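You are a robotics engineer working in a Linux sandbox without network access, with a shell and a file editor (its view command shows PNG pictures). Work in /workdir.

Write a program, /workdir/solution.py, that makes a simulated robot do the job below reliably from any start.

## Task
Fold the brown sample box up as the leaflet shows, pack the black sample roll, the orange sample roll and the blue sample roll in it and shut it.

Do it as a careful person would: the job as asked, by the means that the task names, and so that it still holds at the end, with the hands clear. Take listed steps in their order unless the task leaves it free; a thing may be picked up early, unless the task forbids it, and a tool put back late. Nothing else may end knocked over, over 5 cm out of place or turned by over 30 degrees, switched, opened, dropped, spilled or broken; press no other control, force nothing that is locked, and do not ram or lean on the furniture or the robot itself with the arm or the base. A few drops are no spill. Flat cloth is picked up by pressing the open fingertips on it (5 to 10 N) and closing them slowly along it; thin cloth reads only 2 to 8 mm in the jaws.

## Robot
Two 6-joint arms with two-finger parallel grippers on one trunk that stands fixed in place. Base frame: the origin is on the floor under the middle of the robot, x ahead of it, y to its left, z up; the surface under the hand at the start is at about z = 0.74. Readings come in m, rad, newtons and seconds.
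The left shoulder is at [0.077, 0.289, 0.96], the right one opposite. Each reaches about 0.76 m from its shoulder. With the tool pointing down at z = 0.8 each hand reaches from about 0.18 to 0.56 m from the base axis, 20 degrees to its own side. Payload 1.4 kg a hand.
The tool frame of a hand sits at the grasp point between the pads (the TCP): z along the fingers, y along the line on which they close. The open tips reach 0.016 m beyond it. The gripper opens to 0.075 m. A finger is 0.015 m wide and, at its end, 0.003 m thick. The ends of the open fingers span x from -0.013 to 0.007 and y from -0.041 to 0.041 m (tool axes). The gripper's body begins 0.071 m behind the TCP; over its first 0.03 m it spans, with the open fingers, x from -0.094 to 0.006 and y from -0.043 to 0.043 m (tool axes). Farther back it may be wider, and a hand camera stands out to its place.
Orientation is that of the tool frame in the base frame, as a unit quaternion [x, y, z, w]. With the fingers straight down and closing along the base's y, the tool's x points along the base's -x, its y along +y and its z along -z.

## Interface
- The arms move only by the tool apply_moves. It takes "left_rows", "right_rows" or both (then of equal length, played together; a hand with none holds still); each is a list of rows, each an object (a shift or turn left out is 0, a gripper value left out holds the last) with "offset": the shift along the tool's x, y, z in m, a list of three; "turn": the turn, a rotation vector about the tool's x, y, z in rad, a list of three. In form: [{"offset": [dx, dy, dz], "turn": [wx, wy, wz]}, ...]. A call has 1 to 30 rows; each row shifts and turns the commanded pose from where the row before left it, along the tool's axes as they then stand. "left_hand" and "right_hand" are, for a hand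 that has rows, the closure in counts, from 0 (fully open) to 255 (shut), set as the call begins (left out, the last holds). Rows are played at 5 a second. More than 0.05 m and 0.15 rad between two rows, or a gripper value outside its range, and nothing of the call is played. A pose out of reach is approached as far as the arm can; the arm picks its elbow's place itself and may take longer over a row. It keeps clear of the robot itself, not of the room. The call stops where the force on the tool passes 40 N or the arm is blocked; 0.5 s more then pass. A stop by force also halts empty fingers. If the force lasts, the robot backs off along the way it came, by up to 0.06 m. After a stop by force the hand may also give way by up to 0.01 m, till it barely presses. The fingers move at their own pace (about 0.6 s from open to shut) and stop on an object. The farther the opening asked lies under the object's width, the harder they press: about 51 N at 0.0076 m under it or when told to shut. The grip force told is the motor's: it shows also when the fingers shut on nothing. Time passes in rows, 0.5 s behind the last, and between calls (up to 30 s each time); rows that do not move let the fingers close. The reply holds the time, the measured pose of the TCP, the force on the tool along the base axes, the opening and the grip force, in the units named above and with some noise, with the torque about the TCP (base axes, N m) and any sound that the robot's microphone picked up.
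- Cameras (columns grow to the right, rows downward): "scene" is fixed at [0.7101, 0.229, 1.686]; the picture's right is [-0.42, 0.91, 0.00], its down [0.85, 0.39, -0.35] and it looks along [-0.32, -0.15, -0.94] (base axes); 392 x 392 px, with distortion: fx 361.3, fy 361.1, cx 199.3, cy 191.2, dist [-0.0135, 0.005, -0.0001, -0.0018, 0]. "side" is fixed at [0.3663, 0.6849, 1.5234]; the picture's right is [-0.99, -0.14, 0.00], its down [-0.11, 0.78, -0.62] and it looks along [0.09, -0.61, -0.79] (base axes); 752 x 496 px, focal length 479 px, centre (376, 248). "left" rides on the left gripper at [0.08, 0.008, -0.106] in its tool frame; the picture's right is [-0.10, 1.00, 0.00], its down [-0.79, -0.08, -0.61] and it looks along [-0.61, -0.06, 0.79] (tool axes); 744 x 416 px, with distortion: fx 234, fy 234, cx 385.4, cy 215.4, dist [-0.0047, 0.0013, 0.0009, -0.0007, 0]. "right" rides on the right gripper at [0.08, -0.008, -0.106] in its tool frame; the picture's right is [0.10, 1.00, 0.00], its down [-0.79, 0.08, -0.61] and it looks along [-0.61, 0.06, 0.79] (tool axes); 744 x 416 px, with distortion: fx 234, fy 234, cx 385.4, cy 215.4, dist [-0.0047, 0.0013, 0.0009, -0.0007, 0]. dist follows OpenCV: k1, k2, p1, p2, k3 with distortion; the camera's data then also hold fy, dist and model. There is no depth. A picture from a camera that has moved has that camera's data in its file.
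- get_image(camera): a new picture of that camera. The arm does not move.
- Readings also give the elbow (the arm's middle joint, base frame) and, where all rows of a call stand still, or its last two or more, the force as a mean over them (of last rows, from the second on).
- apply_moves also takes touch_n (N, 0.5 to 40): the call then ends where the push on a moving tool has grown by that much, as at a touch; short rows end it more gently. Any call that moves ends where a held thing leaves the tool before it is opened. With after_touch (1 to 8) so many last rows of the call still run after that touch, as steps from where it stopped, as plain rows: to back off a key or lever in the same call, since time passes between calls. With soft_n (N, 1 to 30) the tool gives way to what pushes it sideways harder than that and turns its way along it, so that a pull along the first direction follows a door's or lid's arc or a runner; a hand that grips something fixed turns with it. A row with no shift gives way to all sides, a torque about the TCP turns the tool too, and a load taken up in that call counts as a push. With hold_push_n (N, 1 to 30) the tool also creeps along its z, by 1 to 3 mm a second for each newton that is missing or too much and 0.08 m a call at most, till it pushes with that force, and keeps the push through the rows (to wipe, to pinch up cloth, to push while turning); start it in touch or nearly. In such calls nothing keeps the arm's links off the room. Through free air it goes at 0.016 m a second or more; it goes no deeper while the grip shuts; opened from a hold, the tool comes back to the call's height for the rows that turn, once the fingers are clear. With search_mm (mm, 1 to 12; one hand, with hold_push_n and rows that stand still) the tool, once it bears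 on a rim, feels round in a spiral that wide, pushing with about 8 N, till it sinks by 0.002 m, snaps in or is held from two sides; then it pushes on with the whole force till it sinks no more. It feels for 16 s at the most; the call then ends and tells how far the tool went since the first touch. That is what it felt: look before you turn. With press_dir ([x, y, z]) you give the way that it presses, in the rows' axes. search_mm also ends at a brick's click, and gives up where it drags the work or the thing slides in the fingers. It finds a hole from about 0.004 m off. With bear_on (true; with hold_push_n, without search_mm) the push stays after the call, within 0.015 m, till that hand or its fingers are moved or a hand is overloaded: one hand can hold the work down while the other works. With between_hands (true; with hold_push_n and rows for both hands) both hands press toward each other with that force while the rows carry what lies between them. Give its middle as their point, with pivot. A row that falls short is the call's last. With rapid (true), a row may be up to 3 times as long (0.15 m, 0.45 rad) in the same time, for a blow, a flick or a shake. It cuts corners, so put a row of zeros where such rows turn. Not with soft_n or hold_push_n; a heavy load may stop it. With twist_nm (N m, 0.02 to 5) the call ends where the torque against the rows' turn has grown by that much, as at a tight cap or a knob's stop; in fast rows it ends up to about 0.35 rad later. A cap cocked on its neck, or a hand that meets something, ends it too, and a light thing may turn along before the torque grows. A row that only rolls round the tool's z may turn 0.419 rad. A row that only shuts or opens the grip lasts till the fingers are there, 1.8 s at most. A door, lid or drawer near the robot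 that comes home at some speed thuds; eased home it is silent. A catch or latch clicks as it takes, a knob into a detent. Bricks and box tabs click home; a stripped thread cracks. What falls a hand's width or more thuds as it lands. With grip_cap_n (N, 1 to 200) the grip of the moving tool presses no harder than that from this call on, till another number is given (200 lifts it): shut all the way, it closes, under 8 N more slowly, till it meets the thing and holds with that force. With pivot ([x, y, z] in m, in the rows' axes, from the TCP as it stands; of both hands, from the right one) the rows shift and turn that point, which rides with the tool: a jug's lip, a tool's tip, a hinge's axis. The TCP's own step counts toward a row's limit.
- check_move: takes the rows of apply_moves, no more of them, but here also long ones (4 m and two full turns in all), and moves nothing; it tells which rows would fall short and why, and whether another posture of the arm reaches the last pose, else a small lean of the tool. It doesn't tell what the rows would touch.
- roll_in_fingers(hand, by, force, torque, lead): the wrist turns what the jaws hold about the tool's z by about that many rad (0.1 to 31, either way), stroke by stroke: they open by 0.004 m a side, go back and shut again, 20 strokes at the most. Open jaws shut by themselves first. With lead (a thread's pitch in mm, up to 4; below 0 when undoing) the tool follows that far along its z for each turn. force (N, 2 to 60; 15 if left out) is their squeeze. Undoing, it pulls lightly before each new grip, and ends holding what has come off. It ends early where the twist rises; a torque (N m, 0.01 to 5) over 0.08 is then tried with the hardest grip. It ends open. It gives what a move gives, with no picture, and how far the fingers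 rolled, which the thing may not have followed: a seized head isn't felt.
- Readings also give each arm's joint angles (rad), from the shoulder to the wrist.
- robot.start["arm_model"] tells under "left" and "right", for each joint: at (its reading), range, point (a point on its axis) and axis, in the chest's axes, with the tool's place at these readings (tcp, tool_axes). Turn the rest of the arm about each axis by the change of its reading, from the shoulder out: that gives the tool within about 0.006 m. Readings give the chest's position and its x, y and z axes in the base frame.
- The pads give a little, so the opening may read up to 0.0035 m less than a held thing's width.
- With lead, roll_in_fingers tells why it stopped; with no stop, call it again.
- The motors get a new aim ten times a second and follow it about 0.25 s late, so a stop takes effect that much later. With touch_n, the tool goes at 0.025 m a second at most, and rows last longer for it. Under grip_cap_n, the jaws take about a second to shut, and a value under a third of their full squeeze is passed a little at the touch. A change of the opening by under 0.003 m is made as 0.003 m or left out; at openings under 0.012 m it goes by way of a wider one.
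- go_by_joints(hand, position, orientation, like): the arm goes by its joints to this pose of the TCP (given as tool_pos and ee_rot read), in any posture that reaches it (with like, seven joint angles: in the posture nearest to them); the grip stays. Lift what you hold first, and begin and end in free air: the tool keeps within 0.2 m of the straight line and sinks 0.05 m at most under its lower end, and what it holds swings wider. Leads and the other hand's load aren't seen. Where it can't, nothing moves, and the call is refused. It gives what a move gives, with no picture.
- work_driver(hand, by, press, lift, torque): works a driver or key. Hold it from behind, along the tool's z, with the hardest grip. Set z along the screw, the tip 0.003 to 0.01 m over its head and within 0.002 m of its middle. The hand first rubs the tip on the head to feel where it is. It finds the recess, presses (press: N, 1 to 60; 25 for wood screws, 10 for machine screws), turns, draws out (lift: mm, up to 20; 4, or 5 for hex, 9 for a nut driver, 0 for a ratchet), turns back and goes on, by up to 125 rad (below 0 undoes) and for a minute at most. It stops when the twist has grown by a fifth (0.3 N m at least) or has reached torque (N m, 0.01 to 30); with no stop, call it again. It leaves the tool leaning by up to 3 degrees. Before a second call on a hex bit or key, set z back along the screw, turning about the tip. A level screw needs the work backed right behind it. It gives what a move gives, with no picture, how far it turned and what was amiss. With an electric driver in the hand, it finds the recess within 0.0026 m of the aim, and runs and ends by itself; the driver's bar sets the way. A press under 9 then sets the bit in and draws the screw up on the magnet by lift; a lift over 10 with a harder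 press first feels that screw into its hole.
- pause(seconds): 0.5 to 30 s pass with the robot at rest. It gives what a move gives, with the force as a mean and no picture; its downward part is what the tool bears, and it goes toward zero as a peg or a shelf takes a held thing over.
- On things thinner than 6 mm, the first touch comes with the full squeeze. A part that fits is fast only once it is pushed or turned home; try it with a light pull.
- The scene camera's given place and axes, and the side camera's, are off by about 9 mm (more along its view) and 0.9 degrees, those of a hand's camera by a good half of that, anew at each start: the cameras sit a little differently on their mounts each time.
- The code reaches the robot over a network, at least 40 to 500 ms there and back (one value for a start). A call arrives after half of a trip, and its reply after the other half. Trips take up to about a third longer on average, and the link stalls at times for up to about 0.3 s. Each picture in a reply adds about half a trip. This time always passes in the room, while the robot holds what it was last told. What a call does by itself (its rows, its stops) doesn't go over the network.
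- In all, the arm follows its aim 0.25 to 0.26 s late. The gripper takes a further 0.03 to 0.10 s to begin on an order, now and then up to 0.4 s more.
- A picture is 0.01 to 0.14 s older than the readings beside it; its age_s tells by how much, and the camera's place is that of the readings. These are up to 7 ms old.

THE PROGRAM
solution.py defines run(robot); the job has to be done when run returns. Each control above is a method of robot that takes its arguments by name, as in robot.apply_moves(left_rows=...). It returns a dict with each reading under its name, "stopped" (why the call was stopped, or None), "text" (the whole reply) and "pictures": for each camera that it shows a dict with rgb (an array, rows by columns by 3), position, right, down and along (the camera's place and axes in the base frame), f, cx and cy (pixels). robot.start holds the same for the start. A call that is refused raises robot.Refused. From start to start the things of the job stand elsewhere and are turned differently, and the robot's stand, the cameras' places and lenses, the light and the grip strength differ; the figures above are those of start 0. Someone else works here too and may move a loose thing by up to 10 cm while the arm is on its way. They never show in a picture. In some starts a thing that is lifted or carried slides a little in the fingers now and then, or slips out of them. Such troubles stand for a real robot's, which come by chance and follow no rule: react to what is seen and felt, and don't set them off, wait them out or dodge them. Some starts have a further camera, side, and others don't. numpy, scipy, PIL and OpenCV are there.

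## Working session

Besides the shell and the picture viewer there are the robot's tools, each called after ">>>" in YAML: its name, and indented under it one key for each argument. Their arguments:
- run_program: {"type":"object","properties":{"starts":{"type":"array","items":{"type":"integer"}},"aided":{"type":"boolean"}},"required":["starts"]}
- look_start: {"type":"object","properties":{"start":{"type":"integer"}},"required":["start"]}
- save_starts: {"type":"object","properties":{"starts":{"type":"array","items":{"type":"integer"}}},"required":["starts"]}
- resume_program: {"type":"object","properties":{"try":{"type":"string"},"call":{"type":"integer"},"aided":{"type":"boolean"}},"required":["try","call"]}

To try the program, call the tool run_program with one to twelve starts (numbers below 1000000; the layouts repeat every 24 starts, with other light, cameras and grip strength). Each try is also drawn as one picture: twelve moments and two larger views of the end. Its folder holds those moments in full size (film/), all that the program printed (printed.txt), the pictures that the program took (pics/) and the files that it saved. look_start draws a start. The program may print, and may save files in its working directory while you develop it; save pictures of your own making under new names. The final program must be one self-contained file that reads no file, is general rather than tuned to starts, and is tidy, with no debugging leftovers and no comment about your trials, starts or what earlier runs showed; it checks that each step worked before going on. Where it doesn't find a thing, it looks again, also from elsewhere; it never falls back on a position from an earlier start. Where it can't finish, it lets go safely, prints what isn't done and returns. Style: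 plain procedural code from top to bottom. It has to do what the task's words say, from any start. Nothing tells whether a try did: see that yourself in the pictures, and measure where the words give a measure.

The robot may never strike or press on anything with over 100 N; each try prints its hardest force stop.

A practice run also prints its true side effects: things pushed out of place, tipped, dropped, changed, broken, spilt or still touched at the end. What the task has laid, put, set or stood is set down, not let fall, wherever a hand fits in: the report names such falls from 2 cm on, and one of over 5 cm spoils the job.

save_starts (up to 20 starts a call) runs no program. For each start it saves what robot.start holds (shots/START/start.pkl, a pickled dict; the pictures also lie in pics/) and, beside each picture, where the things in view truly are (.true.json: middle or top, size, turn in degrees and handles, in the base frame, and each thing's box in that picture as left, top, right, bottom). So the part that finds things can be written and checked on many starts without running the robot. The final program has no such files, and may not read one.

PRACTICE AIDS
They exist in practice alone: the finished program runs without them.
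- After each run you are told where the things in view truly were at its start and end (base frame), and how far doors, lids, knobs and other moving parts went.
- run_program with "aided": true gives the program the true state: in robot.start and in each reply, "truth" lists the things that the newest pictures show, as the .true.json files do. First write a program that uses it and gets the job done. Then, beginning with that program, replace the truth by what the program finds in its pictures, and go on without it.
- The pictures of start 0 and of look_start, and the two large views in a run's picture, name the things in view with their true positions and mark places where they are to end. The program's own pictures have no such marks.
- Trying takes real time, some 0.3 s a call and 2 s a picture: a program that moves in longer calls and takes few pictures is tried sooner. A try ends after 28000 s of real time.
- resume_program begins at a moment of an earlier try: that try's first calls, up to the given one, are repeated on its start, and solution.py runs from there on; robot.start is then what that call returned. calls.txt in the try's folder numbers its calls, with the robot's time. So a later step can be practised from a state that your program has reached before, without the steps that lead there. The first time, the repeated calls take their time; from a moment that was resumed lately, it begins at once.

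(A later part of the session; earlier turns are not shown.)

```bash
cd /workdir && cat src/a_arm.py src/b_box.py
```

```text
"""Fold a mailer box from its flat blank, pack three rolls in it and shut it."""
from types import SimpleNamespace

import cv2
import numpy as np
from scipy import ndimage
from scipy.spatial.transform import Rotation

TABLE = 0.74
X, Y, Z = np.eye(3)
TIP = np.array([0, 0, 0.016])
SIGN = {'left': 1, 'right': -1}
OTHER = {'left': 'right', 'right': 'left'}

now = SimpleNamespace()


class Stuck(Exception):
    """A step of the job cannot be done."""


# ------------------------------------------------------------------ poses, as 4 x 4 matrices

def sin(degrees):
    return np.sin(np.radians(degrees))


def cos(degrees):
    return np.cos(np.radians(degrees))


def heading(degrees):
    return np.array([cos(degrees), sin(degrees), 0])


def pose_of(position, axes=np.eye(3)):
    pose = np.eye(4)
    pose[:3, :3], pose[:3, 3] = axes, position
    return pose


def shift(x, y=None, z=None):
    return pose_of(x if y is None else (x, y, z))


def spin(axis, degrees, about=(0, 0, 0)):
    axes = Rotation.from_rotvec(np.radians(degrees) * np.asarray(axis)).as_matrix()
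    return pose_of(about - axes @ about, axes)


def inverse(pose):
    return np.linalg.inv(pose)


def carried(pose, points):
    """Points given in a pose's frame, in the outer frame. The pose may be an array of poses."""
    points = np.asarray(points, float)
    place = pose[..., :3, 3] if points.ndim == 1 else pose[..., None, :3, 3]
    return points @ np.swapaxes(pose[..., :3, :3], -1, -2) + place


def turn_between(a, b):
    return Rotation.from_matrix(b[:3, :3] @ a[:3, :3].T).as_rotvec()


def blend(a, b, part):
    axes = Rotation.from_rotvec(turn_between(a, b) * part).as_matrix() @ a[:3, :3]
    return pose_of(a[:3, 3] + (b[:3, 3] - a[:3, 3]) * part, axes)


def lying_at(places):
    """Poses flat on the table at these places, which are x, y and yaw."""
    places = np.asarray(places, float)
    poses, yaw = np.tile(np.eye(4), (*places.shape[:-1], 1, 1)), places[..., 2]
    poses[..., 0, 0], poses[..., 0, 1], poses[..., 1, 0], poses[..., 1, 1] = cos(yaw), -sin(yaw), sin(yaw), cos(yaw)
    poses[..., :2, 3], poses[..., 2, 3] = places[..., :2], TABLE
    return poses


def place_of(pose):
    return np.array([pose[0, 3], pose[1, 3], np.degrees(np.arctan2(pose[1, 0], pose[0, 0]))])


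def distance(places, place):
    way = places - place
    return np.hypot(way[..., 0], way[..., 1]) + 0.003 * np.abs(way[..., 2])


def grid(*ranges):
    return np.stack(np.meshgrid(*ranges, indexing='ij'), -1).reshape(-1, len(ranges))


def downward(yaw, pitch=0, roll=0):
    """Fingers down, camera looking along yaw. Pitch leads the tips away from the camera, roll to the tool's +y."""
    return spin(Z, yaw) @ spin(X, roll) @ spin(Y, 180 - pitch)


def leaning(yaw, toward, lean):
    """Fingers down, then the wrist leant toward a heading."""
    return spin(heading(toward + 90), lean) @ downward(yaw)


def tip_at(point, turn, tip=TIP):
    return shift(point) @ turn @ shift(-np.asarray(tip))


# ------------------------------------------------------------------ charts of the table

CELL, MAP_SHAPE, MAP_CORNER = 0.005, (170, 280), np.array([0.05, -0.6])
CELLS = grid(*[MAP_CORNER[i] + CELL * np.arange(MAP_SHAPE[i]) for i in (0, 1)], [TABLE])


def on_map(chart, points):
    cells = np.clip((points[..., :2] - MAP_CORNER) / CELL + 0.5, 0, np.subtract(MAP_SHAPE, 1)).astype(int)
    return chart[cells[..., 0], cells[..., 1]]


def apart(points):
    """How far points are from what stands at the back of the table, which leans away from the robot."""
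    return on_map(now.apart, points - 0.36 * X * (points[..., 2:] - TABLE))


# ------------------------------------------------------------------ the arms' reach

JOINT_LOW = np.array([-2.583, -1.536, 0.035, -1.536, 0.035, -2.059])
JOINT_HIGH = np.array([3.019, 2.059, 3.054, 1.536, 3.107, 2.059])
JOINT_STIFFNESS = np.array([80, 80, 80, 10, 10, 10])
UPPER_ARM, FOREARM, FOREARM_BEND, WRIST_LINK = 0.264, np.hypot(0.245, 0.06), np.arctan2(0.06, 0.245), 0.074
WRIST = np.array([-0.044, 0, -0.1663])
HULL = np.array([(x, y, z) for x in (-0.094, 0.006) for y in (-0.043, 0.043) for z in (-0.071, -0.101)]
                + [(0.095, y, -0.094) for y in (-0.02, 0.02)] + [(-0.052, y, -0.032) for y in (-0.013, 0.013)])
HAND_BALLS = np.array([(0, 0, 0), (-0.02, 0, -0.04), (-0.07, 0, -0.085), (-0.02, 0, -0.085), (0.08, 0, -0.106),
                       (-0.044, 0, -0.13), WRIST])
BALL_SIZES = np.array([0.02, 0.04, 0.05, 0.05, 0.03, 0.05, 0.06, 0.055, 0.05, 0.06])


def arm_base(hand):
    return np.array([0.06, 0.3 * SIGN[hand], 0.96])


def posture(hand, pose):
    """Joint angles for tool poses, the length of arm to spare, and the middles of balls that cover the arm."""
    wrist = carried(pose, WRIST) - arm_base(hand)
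    swing = np.arctan2(wrist[..., 1], wrist[..., 0])
    out = np.stack([np.cos(swing), np.sin(swing), 0 * swing], -1)
    axes = pose[..., :3, :3] * [-1, 1, -1]
    along = np.einsum('...i,...ij->...j', out, axes)
    across = np.einsum('...i,...ij->...j', np.cross(Z, out), axes)
    lean = np.arctan2(along[..., 2], axes[..., 2, 2])
    far = np.hypot(wrist[..., 0], wrist[..., 1]) - 0.02 + WRIST_LINK * np.sin(lean)
    high = wrist[..., 2] + WRIST_LINK * np.cos(lean)
    span = np.hypot(far, high)
    corner = (UPPER_ARM ** 2 + span ** 2 - FOREARM ** 2) / (2 * UPPER_ARM * span)
    shoulder = np.arctan2(far, high) - np.arccos(np.clip(corner, -1, 1))
    elbow_far, elbow_high = UPPER_ARM * np.sin(shoulder), UPPER_ARM * np.cos(shoulder)
    slope = np.arctan2(elbow_high - high, far - elbow_far) + FOREARM_BEND
    sign = SIGN[hand]
    angles = np.stack([-sign * swing, shoulder, slope - shoulder + np.pi / 2, lean - slope + np.pi / 2,
                       np.pi / 2 - sign * np.arcsin(np.clip(across[..., 2], -1, 1)),
                       sign * np.arctan2(across[..., 0], across[..., 1])], -1)
    elbow = arm_base(hand) + out * (elbow_far[..., None] + 0.02) + Z * elbow_high[..., None]
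    knuckle = arm_base(hand) + out * (far[..., None] + 0.02) + Z * high[..., None]
    balls = np.concatenate([carried(pose, HAND_BALLS), np.stack([knuckle, (knuckle + elbow) / 2, elbow], -2)], -2)
    return angles, UPPER_ARM + FOREARM - span, balls


def tool_pose(hand, angles):
    swing, shoulder, elbow, lean, side, roll = np.degrees(angles)
    sign = SIGN[hand]
    return (shift(arm_base(hand)) @ spin(Z, -sign * swing) @ shift(0.02, 0, 0) @ spin(Y, shoulder)
            @ shift(0, 0, UPPER_ARM) @ spin(Y, elbow - 90) @ shift(0.245, 0, 0.06) @ spin(Y, lean - 90)
            @ shift(0, 0, -WRIST_LINK) @ spin(X, sign * (side - 90)) @ spin(Z, sign * roll) @ spin(Y, 180)
            @ shift(-WRIST))


def ease(hand, pose, balls_near=None):
    """How easily the arm stands at these poses: 1 with room all round, under 0 not at all."""
    angles, spare, balls = posture(hand, pose)
    hull, wrist, tip = [carried(pose, part) for part in (HULL, WRIST, TIP)]
    chest = np.minimum(np.maximum(hull[..., 0] - 0.195, hull[..., 2] - 0.95).min(-1),
                       np.maximum(wrist[..., 0] - 0.215, wrist[..., 2] - 0.975))
    lowest = np.minimum(hull[..., 2].min(-1), wrist[..., 2] - 0.07)
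    margins = [(np.minimum(angles - JOINT_LOW, JOINT_HIGH - angles).min(-1) - 0.05) / 0.3, (spare - 0.004) / 0.04,
               chest / 0.04, (lowest - TABLE - 0.003) / 0.02, (apart(balls[..., :7, :]) - BALL_SIZES[:7]).min(-1) / 0.02,
               np.where(tip[..., 2] < TABLE, (on_map(now.inside, tip) - 0.012) / 0.02, 1)]
    if balls_near is not None:
        margins.append(gap_between(balls, balls_near) / 0.03)
    return np.minimum(np.min(margins, 0), 1)


def gap_between(balls, others):
    """Least gap between an arm's balls and others, which are rows of x, y, z and size."""
    between = np.linalg.norm(balls[..., None, :] - others[..., None, :, :3], axis=-1)
    return (between - BALL_SIZES[:, None] - others[..., None, :, 3]).min((-1, -2))


def arm_balls(hand, poses):
    balls = posture(hand, poses)[2]
    return np.concatenate([balls, 0 * balls[..., :1] + BALL_SIZES[:, None]], -1)


def clearance(tools, width, points):
    """Least gap between the gripper, at each of these poses, and the points."""
    x, y, z = np.moveaxis(carried(inverse(tools), points), -1, 0)
    y, up = np.abs(y) - width / 2, TIP[2] - z
    back = 0.0025 + np.maximum(0.18 * up, 0.43 * up - 0.0075)
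    finger = np.max([x - 0.007, (-0.005 - up - x) * 0.7, -0.052 - x, -y, y - back, -up, up - 0.09], 0)
    body = np.max([x - 0.008, -0.094 - x, y + width / 2 - 0.045, 0.083 - up], 0)
    camera = np.max([x - 0.1, -x, y + width / 2 - 0.025, 0.1 - up, up - 0.15], 0)
    return np.min([finger, body, camera], 0).min(-1)


def give(hand, pose, point=TIP):
    """Each joint's turn for each newton with which a point of the tool pushes."""
    angles = posture(hand, pose)[0]
    here = carried(tool_pose(hand, angles), point)
    levers = np.array([carried(tool_pose(hand, angles + nudge), point) - here for nudge in np.eye(6) * 1e-6]) / 1e-6
    return levers / JOINT_STIFFNESS[:, None]


def loaded(hand, pose, force, point=TIP):
    """The command under which the soft arm, standing at pose, pushes with this force."""
    return tool_pose(hand, posture(hand, pose)[0] + give(hand, pose, point) @ force)


# ------------------------------------------------------------------ moving

def reading(hand):
    axes = Rotation.from_quat(now.reply[hand + '_ee_rot']).as_matrix()
    return pose_of(now.reply[hand + '_tool_pos'], axes)


def opening(hand):
    return now.reply[hand + '_opening']


def rows_to(start, goal, step, turn_step):
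    turn = start[:3, :3].T @ turn_between(start, goal)
    way = goal[:3, 3] - start[:3, 3]
    count = int(np.ceil(max(np.linalg.norm(way) / step, np.linalg.norm(turn) / turn_step, 1e-6)))
    return [{'offset': (way @ blend(start, goal, i / count)[:3, :3] / count).tolist(),
             'turn': (turn / count).tolist()} for i in range(count)]


def within_reach(hand, pose):
    angles, spare, _ = posture(hand, pose)
    return min(np.minimum(angles - JOINT_LOW, JOINT_HIGH - angles).min() - 0.02, 10 * spare - 0.01)


def relax(hand):
    """Make the pose at which the tool stands its command."""
    now.command[hand] = reading(hand)
    now.reply = now.robot.go_by_joints(hand=hand, position=list(now.reply[hand + '_tool_pos']),
                                       orientation=list(now.reply[hand + '_ee_rot']),
                                       like=list(now.reply[hand + '_joint angles']))


def play(hand, rows, **options):
    """Play rows. False if they led out of reach; Stuck if the robot stopped them."""
    now.reply = now.robot.apply_moves(**{hand + '_rows': rows}, **options)
    now.clicked |= 'click' in now.reply['text']
    if now.reply['stopped']:
        now.command = {each: reading(each) for each in SIGN}
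        raise Stuck(now.reply['stopped'])
    if 'out of reach' in now.reply['text']:
        relax(hand)
        return False
    return True


def move(hand, *poses, step=0.03, turn_step=0.14, **options):
    """Lead the command through these poses, as far as they are within reach."""
    rows, least = [], min(within_reach(hand, now.command[hand]) - 0.01, 0)
    for pose in poses:
        if within_reach(hand, pose) < least:
            break
        rows += rows_to(now.command[hand], pose, step, turn_step)
        now.command[hand] = pose
    for first in range(0, len(rows), 30):
        if not play(hand, rows[first:first + 30], **options):
            break


def jaws(hand, width, squeeze=200):
    return {hand + '_hand': int(np.clip(round(255 * (1 - width / 0.075)), 0, 255)), 'grip_cap_n': squeeze}


def set_jaws(hand, width, squeeze=200, rows=2):
    play(hand, [{'offset': [0, 0, 0]}] * rows, **jaws(hand, width, squeeze))


def wait(seconds):
    now.reply = now.robot.pause(seconds=seconds)


def trailed(hand, pose, most):
    """The command that should bring the tool to pose if it goes on trailing as now, under a load of most newtons."""
    lag = posture(hand, now.command[hand])[0] - posture(hand, reading(hand))[0]
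    force = np.linalg.lstsq(give(hand, pose) * JOINT_STIFFNESS[:, None], lag * JOINT_STIFFNESS, rcond=None)[0]
    return tool_pose(hand, posture(hand, pose)[0] + lag * most / max(np.linalg.norm(force), most))


def correct(hand, pose, most=12):
    for _ in range(2):
        read = reading(hand)
        if np.linalg.norm(pose[:3, 3] - read[:3, 3]) > 0.0012 or np.linalg.norm(turn_between(read, pose)) > 0.015:
            move(hand, trailed(hand, pose, most), step=0.015)


def settle(hand, pose, most=12):
    move(hand, pose)
    correct(hand, pose, most)


# ------------------------------------------------------------------ the blank
# Its frame lies under the middle of the floor, u (x) to the right side wall and v (y) to the lid.

CARD = 0.003


def mirrored(outline):
    return [(-u, v) for u, v in outline[::-1]]


def both_halves(outline):
    return outline + mirrored(outline)


SIDE = [(.0815, -.0832), (.1198, -.0832), (.1198, .0832), (.0815, .0832)]
FRONT_EAR = [(.085, -.0832), (.085, -.1325), (.1085, -.1325), (.118, -.114), (.118, -.0832)]
BACK_EAR = [(.118, .0832), (.118, .109), (.1085, .1285), (.085, .1285), (.085, .0832)]
WING = [(.077, .1295), (.085, .132), (.093, .138), (.1015, .1505), (.107, .164), (.107, .2697), (.077, .280)]
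TAB = [(.029, -.169), (.029, -.172), (.061, -.172), (.061, -.169)]

# panel: the panel it hangs on, a point of its crease, the axis it folds up about, its convex pieces
PANELS = {
    'floor': (None, None, None, [both_halves([(.0815, -.0866), (.0815, .0866)])]),
    'right side': ('floor', (.0815, 0), -Y, [SIDE]),
    'left side': ('floor', (-.0815, 0), Y, [mirrored(SIDE)]),
    'right front ear': ('right side', (.1, -.0832), -X, [FRONT_EAR]),
    'left front ear': ('left side', (-.1, -.0832), -X, [mirrored(FRONT_EAR)]),
    'right back ear': ('right side', (.1, .0832), X, [BACK_EAR]),
    'left back ear': ('left side', (-.1, .0832), X, [mirrored(BACK_EAR)]),
    'front wall': ('floor', (0, -.0866), -X, [both_halves([(.083, -.1247), (.083, -.0866)])]),
    'wall top': ('front wall', (0, -.1247), -X, [both_halves([(.080, -.1315), (.080, -.1247)])]),
    'inner wall': ('wall top', (0, -.1315), -X, [both_halves([(.076, -.169), (.079, -.1315)]), TAB, mirrored(TAB)]),
    'back wall': ('floor', (0, .0866), X, [both_halves([(.0815, .0866), (.0815, .1244)])]),
    'lid': ('back wall', (0, .1244), X, [both_halves([(.077, .1244), (.077, .2875)])]),
    'lid flap': ('lid', (0, .2875), X, [both_halves([(.072, .2875), (.061, .3175)])]),
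    'right lid wing': ('lid', (.077, .2), -Y, [WING]),
    'left lid wing': ('lid', (-.077, .2), Y, [mirrored(WING)]),
}


def frame(panel, folds):
    """Where the folds (degrees by panel) take a panel from its place in the flat blank."""
    parent, crease, axis, _ = PANELS[panel]
    if parent is None:
        return np.eye(4)
    return frame(parent, folds) @ spin(axis, folds.get(panel, 0), np.array([*crease, CARD / 2]))


NAMES = list(PANELS)
CREASES = np.array([(*(PANELS[panel][1] or (0, 0)), CARD / 2) for panel in NAMES])
AXES = np.array([0 * X, *[PANELS[panel][2] for panel in NAMES[1:]]])


def hangs_on(panel, other):
    return panel is not None and (panel == other or hangs_on(PANELS[panel][0], other))


CARRIES = np.array([[hangs_on(panel, other) for other in NAMES] for panel in NAMES])


def frames(folds):
    """The frames of all panels."""
    poses = np.tile(np.eye(4), (len(NAMES), 1, 1))
    poses[:, :3, :3] = Rotation.from_rotvec(AXES * np.radians([[folds.get(panel, 0)] for panel in NAMES])).as_matrix()
    poses[:, :3, 3] = CREASES - np.einsum('kij,kj->ki', poses[:, :3, :3], CREASES)
    for i, panel in enumerate(NAMES[1:], 1):
        poses[i] = poses[NAMES.index(PANELS[panel][0])] @ poses[i]
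    return poses


def draw_blank():
    """The flat blank as a picture of panel numbers, two pixels to the millimetre."""
    plan = np.full((1400, 1400), 255, np.uint8)
    for i, panel in enumerate(NAMES):
        for outline in PANELS[panel][3]:
            cv2.fillConvexPoly(plan, np.int32(np.round(np.array(outline) * 2000 + 700)), i)
    return plan


PLAN = draw_blank()


def panel_at(points):
    cells = np.clip(points[..., :2] * 2000 + 700.5, 0, 1399).astype(int)
    return PLAN[cells[..., 1], cells[..., 0]]


def trace_rims():
    """Points along all panels' rims: their place, the direction out of the panel, and the panel's number."""
    points, outward, numbers = [], [], []
    for i, panel in enumerate(NAMES):
        for outline in map(np.array, PANELS[panel][3]):
            for a, b in zip(outline, np.roll(outline, -1, 0)):
                count = int(np.linalg.norm(b - a) / 0.005)
                out = np.cross([*(b - a), 0], Z) / np.linalg.norm(b - a)
                points += [(*(a + (b - a) * (k + 0.5) / count), CARD / 2) for k in range(count)]
                outward += [out * np.sign(out[:2] @ (a - outline.mean(0)))] * count
                numbers += [i] * count
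    return np.array(points), np.array(outward), np.array(numbers)


RIM, RIM_OUT, RIM_PANEL = trace_rims()
RIM_ALONG = np.cross(RIM_OUT, Z)
FLUTED = (panel_at(RIM + 0.001 * RIM_OUT) == 255) & (np.abs(RIM_OUT[:, 0]) > 0.7)
FACE = np.array([(u, v, CARD / 2) for u in np.arange(-0.114, 0.12, 0.012) for v in np.arange(-0.165, 0.32, 0.012)])
FACE = FACE[panel_at(FACE) < 255]


def on_panels(poses, numbers, points):
    return np.einsum('nij,nj->ni', poses[numbers, :3, :3], points) + poses[numbers, :3, 3]


def corners(folds, panels=NAMES):
    return np.vstack([carried(frame(panel, folds), [(u, v, CARD / 2) for outline in PANELS[panel][3] for u, v in outline])
                      for panel in panels])


def surface(folds, panels=NAMES):
    """Points on the rims and all over the faces of these panels."""
    points, numbers = np.vstack([RIM, FACE]), np.r_[RIM_PANEL, panel_at(FACE)]
    chosen = np.isin(numbers, [NAMES.index(panel) for panel in panels])
    return on_panels(frames(folds), numbers[chosen], points[chosen])
```

```bash
cd /workdir && cat src/d_look.py src/f_front.py
```

```text
# ------------------------------------------------------------------ going through free air

def travel(hand, goal, height=0.83):
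    """Up, over by the joints, by the way that leaves most room, and down."""
    start = now.command[hand]
    others = arm_balls(OTHER[hand], reading(OTHER[hand]))
    card = carried(now.box, surface(now.folds)[::2])

    def raised(pose, to):
        poses = np.array([shift(Z * rise) @ pose for rise in np.linspace(0, max(to - pose[2, 3], 0), 8)])
        return poses[max(np.cumprod(ease(hand, poses) > min(0.1, ease(hand, pose) - 0.01)).sum() - 1, 0)]

    def by_joints(a, b):
        a, b = posture(hand, a)[0], posture(hand, b)[0]
        return [tool_pose(hand, each) for each in np.linspace(a, b, int(np.abs(b - a).max() / 0.12) + 2)]

    def worth(way):
        way = np.array([start, *way, goal])
        gaps = clearance(np.concatenate([way, [blend(a, b, 0.5) for a, b in zip(way, way[1:])]]), opening(hand), card)
        lowest = carried(way[1:-1], TIP)[:, 2].min()
        return (min(ease(hand, way[1:-1], others).min(), 0.4, (lowest - height + 0.06) / 0.05)
                - 10 * (0.03 - gaps).clip(0).sum() - 0.003 * len(way))

    ways = []
    for rise in (0, 0.05, 0.11, 0.17):
        first, last = raised(start, height + rise), raised(goal, height + rise)
        ways.append(by_joints(first, last))
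        for aside in (0.15, 0.3, 0.42):
            hub = posture(hand, shift(0.34, aside * SIGN[hand], max(0.92, height + rise)) @ downward(0))[0]
            hub[5] = (posture(hand, first)[0][5] + posture(hand, last)[0][5]) / 2
            ways.append(by_joints(first, tool_pose(hand, hub)) + by_joints(tool_pose(hand, hub), last))
    move(hand, *max(ways, key=worth), goal, step=0.045)
    if np.linalg.norm(reading(hand)[:3, 3] - goal[:3, 3]) > 0.03:
        raise Stuck(f'the {hand} hand did not get where it was sent')


def park(hand):
    aside = shift(0.28, 0.38 * SIGN[hand], 0.95) @ downward(0)
    if not np.allclose(now.command[hand], aside):
        travel(hand, aside, 0.88)


# ------------------------------------------------------------------ keeping track of the box

ANYWHERE = grid(np.arange(0.25, 0.7, 0.015), np.arange(-0.25, 0.45, 0.015), np.arange(-180, 180, 6))
NEAR_BY = grid(np.arange(-0.12, 0.121, 0.01), np.arange(-0.12, 0.121, 0.01), np.arange(-30, 31, 5))
CAMERAS = ('scene', 'left', 'right')


def picture(camera):
    return hide_arms(view_of(camera), camera)


def expect(doubt, folds):
    """Note what a move should have made of these folds, and by how many degrees that may be wrong."""
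    now.folds.update(folds)
    now.doubts.update(dict.fromkeys(folds, doubt))


def look(hand, afresh=False):
    """Bring the box's pose and folds up to date by this hand's camera. False if the picture does not show them."""
    now.view = picture(hand)
    sights = [see_box(now.view, now.seen[hand], now.folds, now.doubts)]
    if afresh and sights[0][-1] < 0.7:
        sights.append(find_box(now.view, place_of(now.box) + NEAR_BY / 2))
    seen, folds, doubts, agrees = max(sights, key=lambda sight: sight[-1])
    tool = reading(hand)[:3, 3]
    if agrees < 0.5 or np.linalg.norm(carried(seen @ inverse(now.seen[hand]), tool) - tool) > (0.05 if afresh else 0.025):
        return False
    now.seen[hand], now.folds = seen, folds
    now.doubts = {panel: min(now.doubts[panel], max(doubts[panel], 2)) for panel in doubts}
    if now.box[2, 2] > 0.99:
        now.box = lying_at(place_of(spin(np.cross(seen[:3, 2], Z), np.degrees(1), tool) @ seen))
    return True


def see_again(hand):
    if not look(hand, afresh=True):
        raise Stuck('the box is not where it should be')


def survey():
    """With both hands aside, find the box: near its last place, or else anywhere, by any camera."""
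    for hand in SIGN:
        park(hand)
    for camera, places in [('scene', place_of(now.box) + NEAR_BY), *[(camera, ANYWHERE) for camera in CAMERAS]]:
        box, folds, _, agrees = find_box(picture(camera), places)
        if agrees > 0.55:
            now.box = lying_at(place_of(box))
            now.folds.update({panel: folds[panel] for panel in folds if now.doubts[panel] > 7})
            return
    raise Stuck('no camera shows the box')


def depth_in(region):
    return CELL * (ndimage.distance_transform_edt(region) - ndimage.distance_transform_edt(~region))


def chart_table(views):
    """Chart how far each spot lies inside the table's edge, and from whatever stands on it but the box and the rolls."""
    bare = np.zeros(MAP_SHAPE, bool)
    for view in views:
        seen, _, _, agrees = find_box(view, place_of(now.box) + NEAR_BY / 3)
        if agrees > 0.6:
            view.pose = now.box @ inverse(seen) @ view.pose
            bare |= sample(view.mat * view.clear, project(view, CELLS)).reshape(MAP_SHAPE) > 0.5
    patches = ndimage.label(ndimage.binary_opening(bare, iterations=2))[0]
    if not patches.any():
        raise Stuck('no camera shows the table')
    bare = patches == np.bincount(patches[patches > 0]).argmax()
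    table = np.zeros(MAP_SHAPE, np.uint8)
    cv2.fillConvexPoly(table, cv2.convexHull(cv2.findNonZero(np.uint8(bare))), 1)
    now.inside = depth_in(table > 0)
    blank = (panel_at(carried(inverse(now.box), CELLS)) < 255).reshape(MAP_SHAPE)
    hidden = np.roll(np.maximum.accumulate(table), 20, 0) * (np.arange(MAP_SHAPE[0])[:, None] >= 20) * ~bare * ~blank > 0
    standing = ndimage.binary_opening(hidden, iterations=8)
    now.apart = depth_in(~ndimage.binary_dilation(standing, np.ones((3, 3)), 3, hidden))


# ------------------------------------------------------------------ where to work

PLACE_RANGES = np.arange(0.315, 0.53, 0.0125), np.arange(-0.045, 0.29, 0.025), np.arange(-40, 56, 5)
PLACES = grid(*PLACE_RANGES)


def room(boxes):
    """How well the box lies at these poses: firmly on the table, and clear of other things."""
    card = carried(boxes, np.vstack([corners(now.folds), surface(now.folds)[:len(RIM):8]]))
    margins = [(apart(card).min(-1) - 0.005) / 0.02, (on_map(now.inside, carried(boxes, 0.06 * Y)) - 0.025) / 0.03]
    margins += [(np.linalg.norm(card - spot, axis=-1).min(-1) - ROLL_RADIUS - 0.01) / 0.02 for spot in now.rolls.values()]
    return np.min(margins, 0)


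def rate(hand, boxes, ways, near=None):
    """For each box pose and each way (a row of tool poses in the box's frame), the ease of its hardest pose."""
    return ease(hand, boxes[..., None, None, :, :] @ ways, near).min(-1)


def rank(ways):
    """The first ways are preferred; a repeated attempt shuffles that."""
    return np.linspace(0, 0.12, len(ways)) + 0.1 * min(now.attempt, 1) * np.sin(now.attempt * np.arange(len(ways)) ** 2 + 1)


def best_way(hand, ways, near=None):
    suits = np.minimum(rate(hand, now.box, ways, near), 0.6) - rank(ways)
    return int(suits.argmax()), suits.max()


def other_arm(hand):
    return arm_balls(OTHER[hand], reading(OTHER[hand]))


def meets(boxes, hand, ways, beside=None):
    """How well box poses meet a need: a hand, its ways (best first), and maybe the other hand's pose meanwhile."""
    near = None if beside is None else arm_balls(OTHER[hand], boxes[..., None, None, :, :] @ beside)
    return (rate(hand, boxes, ways, near) - np.linspace(0, 0.12, len(ways))).max(-1)


def rate_places(*needs):
    """How well each of PLACES, and those around it, meet all the needs."""
    worth = np.minimum(room(lying_at(PLACES)), 0.6)
    for need in needs:
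        worth[worth > 0] = np.minimum(worth[worth > 0], meets(lying_at(PLACES[worth > 0]), *need))
    around = ndimage.grey_erosion(worth.reshape([len(each) for each in PLACE_RANGES]),
                                  footprint=ndimage.generate_binary_structure(3, 1))
    return np.where(worth > 0, (worth + around.ravel().clip(0)) / 2, worth)


def detour(places):
    """What it costs to bring the box to these places, and from there back to the middle between the arms."""
    return 0.5 * distance(places, place_of(now.box)) + 0.3 * distance(places, (0.41, 0.07, 5))


def better_place(*needs):
    """A place that meets the needs, or None if the box may stay where it is."""
    here = min(room(now.box), *[meets(now.box, *need) for need in needs])
    if here < 0.25:
        worth = rate_places(*needs)
        if here < min(0.6 * worth.max(), worth.max()):
            return PLACES[(worth - detour(PLACES)).argmax()]
    return None


# ------------------------------------------------------------------ moving about the box

def command_for(hand, tool, box=None):
    """The pose to ask for, so that the fingers stand at this pose in the box as the hand's own camera saw it."""
    return (now.seen[hand] if box is None else box) @ tool @ shift(-now.tips[hand])


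def pushing(hand, tool, force):
    return loaded(hand, command_for(hand, tool), now.seen[hand][:3, :3] @ force)


def in_box(hand):
    return inverse(now.seen[hand]) @ reading(hand) @ shift(now.tips[hand])


def tip_in_box(hand):
    return carried(in_box(hand), TIP)


def approach(hand, tool, width, height=0.83):
    if abs(opening(hand) - width) > 0.002:
        set_jaws(hand, width, rows=1)
    now.seen[hand] = now.box
    travel(hand, command_for(hand, tool), height)
    see_again(hand)


def withdraw(hand, rise=0.06):
    move(hand, reading(hand), shift(Z * rise) @ reading(hand))


def overlook(hand, panels, yaws=(0, 30, -30)):
    """Look at these panels from above, with no trust in the angles that they were believed to have."""
    spot = 0.6 * corners(now.folds, panels).mean(0)
    height = max(corners(now.folds)[:, 2].max() + 0.035, 0.125) - spot[2]
    ways = np.array([[tip_at(spot, downward(yaw, pitch)) @ shift(-height / cos(pitch) * Z)]
                     for pitch in (0, 15, 30) for yaw in yaws])
    if now.hold is None:
        park(OTHER[hand])
    expect(12, {panel: now.folds[panel] for panel in panels if panel in now.folds})
    approach(hand, ways[best_way(hand, ways, other_arm(hand))[0], 0], 0.075)


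def stand(hand, panels, low, high=180):
    """Whether these folds all lie between two angles; if not, they get a second look from elsewhere."""
    slack = 2 * max(now.attempt - 1, 0)
    for yaws in ((0, 30, -30), (-60, 60, -40, 40)):
        overlook(hand, panels, yaws)
        if all(low - slack <= now.folds[panel] <= high + slack for panel in panels):
            return True
    return False


# ------------------------------------------------------------------ the front wall

STRIP = ('front wall', 'wall top', 'inner wall')
ROLL_WIDTH, ROLL_AT = 0.05, -0.036

# the folds of the strip; the tool's lean; the push along v and z
ROLL_OVER = [(18, 0, 0, 28, 0, 0), (36, 1, 1, 28, 0, 1), (55, 3, 2, 28, 1, 1), (76, 6, 4, 25, 2, 0), (88, 14, 9, 20, 3, -1),
             (89, 35, 12, 14, 3, -3), (89, 55, 12, 8, 2, -5), (89, 75, 40, 4, 0, -12)]


def tipping_ways():
    """Ways to hold a side wall and tip the box forward about its front crease."""
    tips = np.array([spin(X, angle, np.array([0, -0.0866, 0])) for angle in np.linspace(0, 55, 6)])
    grips = wall_grips([(slant, v) for v in (-0.045, -0.033) for slant in (22, 12, 32, 0)])
    return np.concatenate([grips[:, None] @ BACK, tips @ grips[:, None]], 1)


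def tip_box():
    """Tip the box onto its front wall: the table bends that wall, which then stays off the table."""
    move_box_for(('right', tipping_ways()))
    tools = tipping_ways()[best_way('right', tipping_ways())[0], 1:]
    park('left')
    take('right', side_at(tools[0]), tools[0])
    move('right', *[pushing('right', tool, -min(3 + i, 6) * Z) for i, tool in enumerate(tools[1:])], turn_step=0.07)
    wait(8)
    move('right', *[command_for('right', tool) for tool in tools[::-1]])
    expect(10, {'front wall': 28})
    carry_for('right', tools[0], *roll_over_needs())
    let_go('right', tools[0], 0.03)


def roll_over_ways():
    """The finger that is nearer to the lid follows one spot of the inner wall; the other ends outside the front wall."""
    ways = []
    for pitch in (25, 18, 32):
        tools = [tip_at(carried(frame('inner wall', dict(zip(STRIP, folds))), (ROLL_AT, -0.16, 0)),
                        spin(X, lean) @ downward(0, pitch), TIP + Y * (ROLL_WIDTH / 2 + 0.001))
                 for *folds, lean, _, _ in ROLL_OVER]
        pinch, aside = [tip_at((ROLL_AT, -0.0832, 0.015), downward(0, each)) for each in (pitch, 38)]
        start = shift(0, -0.025, 0) @ tools[0]
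        ways.append([shift(0.06 * Z) @ start, start, *tools, pinch, aside, shift(0.06 * Z) @ aside])
    return np.array(ways)


def top_press_ways():
    tools = np.array([tip_at((0.064, -0.081, 0.041), downward(yaw, pitch))
                      for yaw, pitch in ((-70, 0), (-70, -10), (65, -12), (65, -20))])
    return np.stack([tools, shift(0.025, 0.04, 0.05) @ tools, shift(-0.03 * Z) @ tools], 1)


def roll_over_needs():
    ways = roll_over_ways()
    return [('right', ways[:, 1::2]), ('left', top_press_ways()), ('left', top_press_ways()[:, :2], ways[0, -2]),
            ('left', floor_holds(0.025))]


def press_wall_top():
    """Press on the wall top, a little farther in or out each time, till the tabs click into their slots."""
    tool, vantage, _ = top_press_ways()[best_way('left', top_press_ways()[:, :2], other_arm('left'))[0]]
    withdraw('left')
    approach('left', vantage, 0)
    for offset in (0, -0.004, 0.004, -0.008, 0.008):
        aim = shift(offset * Y) @ tool
        settle('left', command_for('left', shift(0.014 * Z) @ aim))
        for push in (5, 12, 19, 25):
            move('left', pushing('left', aim, -push * Z), step=0.008)
            if now.clicked or tip_in_box('left')[2] < 0.026:
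                break
        move('left', command_for('left', shift(0.02 * Z) @ aim))
        if now.clicked:
            break
    move('left', command_for('left', vantage))


def roll_front_wall_over():
    """One finger leads the strip up and over the ears, the jaws pinch it shut, and the other hand presses it home."""
    move_box_for(*roll_over_needs())
    way = roll_over_ways()[best_way('right', roll_over_ways())[0]]
    above, start, *tools, pinch, aside, clear = way
    hold_down('left', floor_holds(0.025), way, -25 * Z)
    approach('right', above, ROLL_WIDTH)
    settle('right', command_for('right', start), 4)
    now.clicked = False
    for tool, stage in zip(tools[:-2], ROLL_OVER):
        move('right', pushing('right', tool, [0, *stage[-2:]]), step=0.012)
    for push in np.arange(1.5, -7, -1.5):
        move('right', pushing('right', tools[-2], [0, push, -4]), step=0.012)
        move('right', pushing('right', tools[-1], [0, push - 1, -12]), step=0.012)
        if tip_in_box('right')[2] < 0.028:
            break
    else:
        raise Stuck('the inner wall does not pass the ears')
    move('right', *[pushing('right', pinch, -3 * Z)] * 5, **jaws('right', 0))
    if opening('right') < 0.0065:
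        raise Stuck('the pinch missed the inner wall')
    set_jaws('right', 0, 14)
    move('right', command_for('right', aside))
    expect(3, {**dict.fromkeys(SIDES, 88), **dict.fromkeys(FRONT_EARS, 90), **dict(zip(STRIP, (90, 68, 112)))})
    if not now.clicked:
        press_wall_top()
    expect(3, dict(zip(STRIP, (89, 86, 94) if now.clicked else (57, 39, 83))))
    set_jaws('right', 0.03)
    move('right', reading('right'), command_for('right', clear))


def front_wall_holds():
    overlook('left', STRIP)
    if now.folds['front wall'] < 80 or sum(now.folds[panel] for panel in STRIP) < 245:
        return False
    expect(1, {**dict.fromkeys(SIDES, 88), **dict.fromkeys(FRONT_EARS, 90), **dict(zip(STRIP, (89, 86, 94)))})
    return True
```

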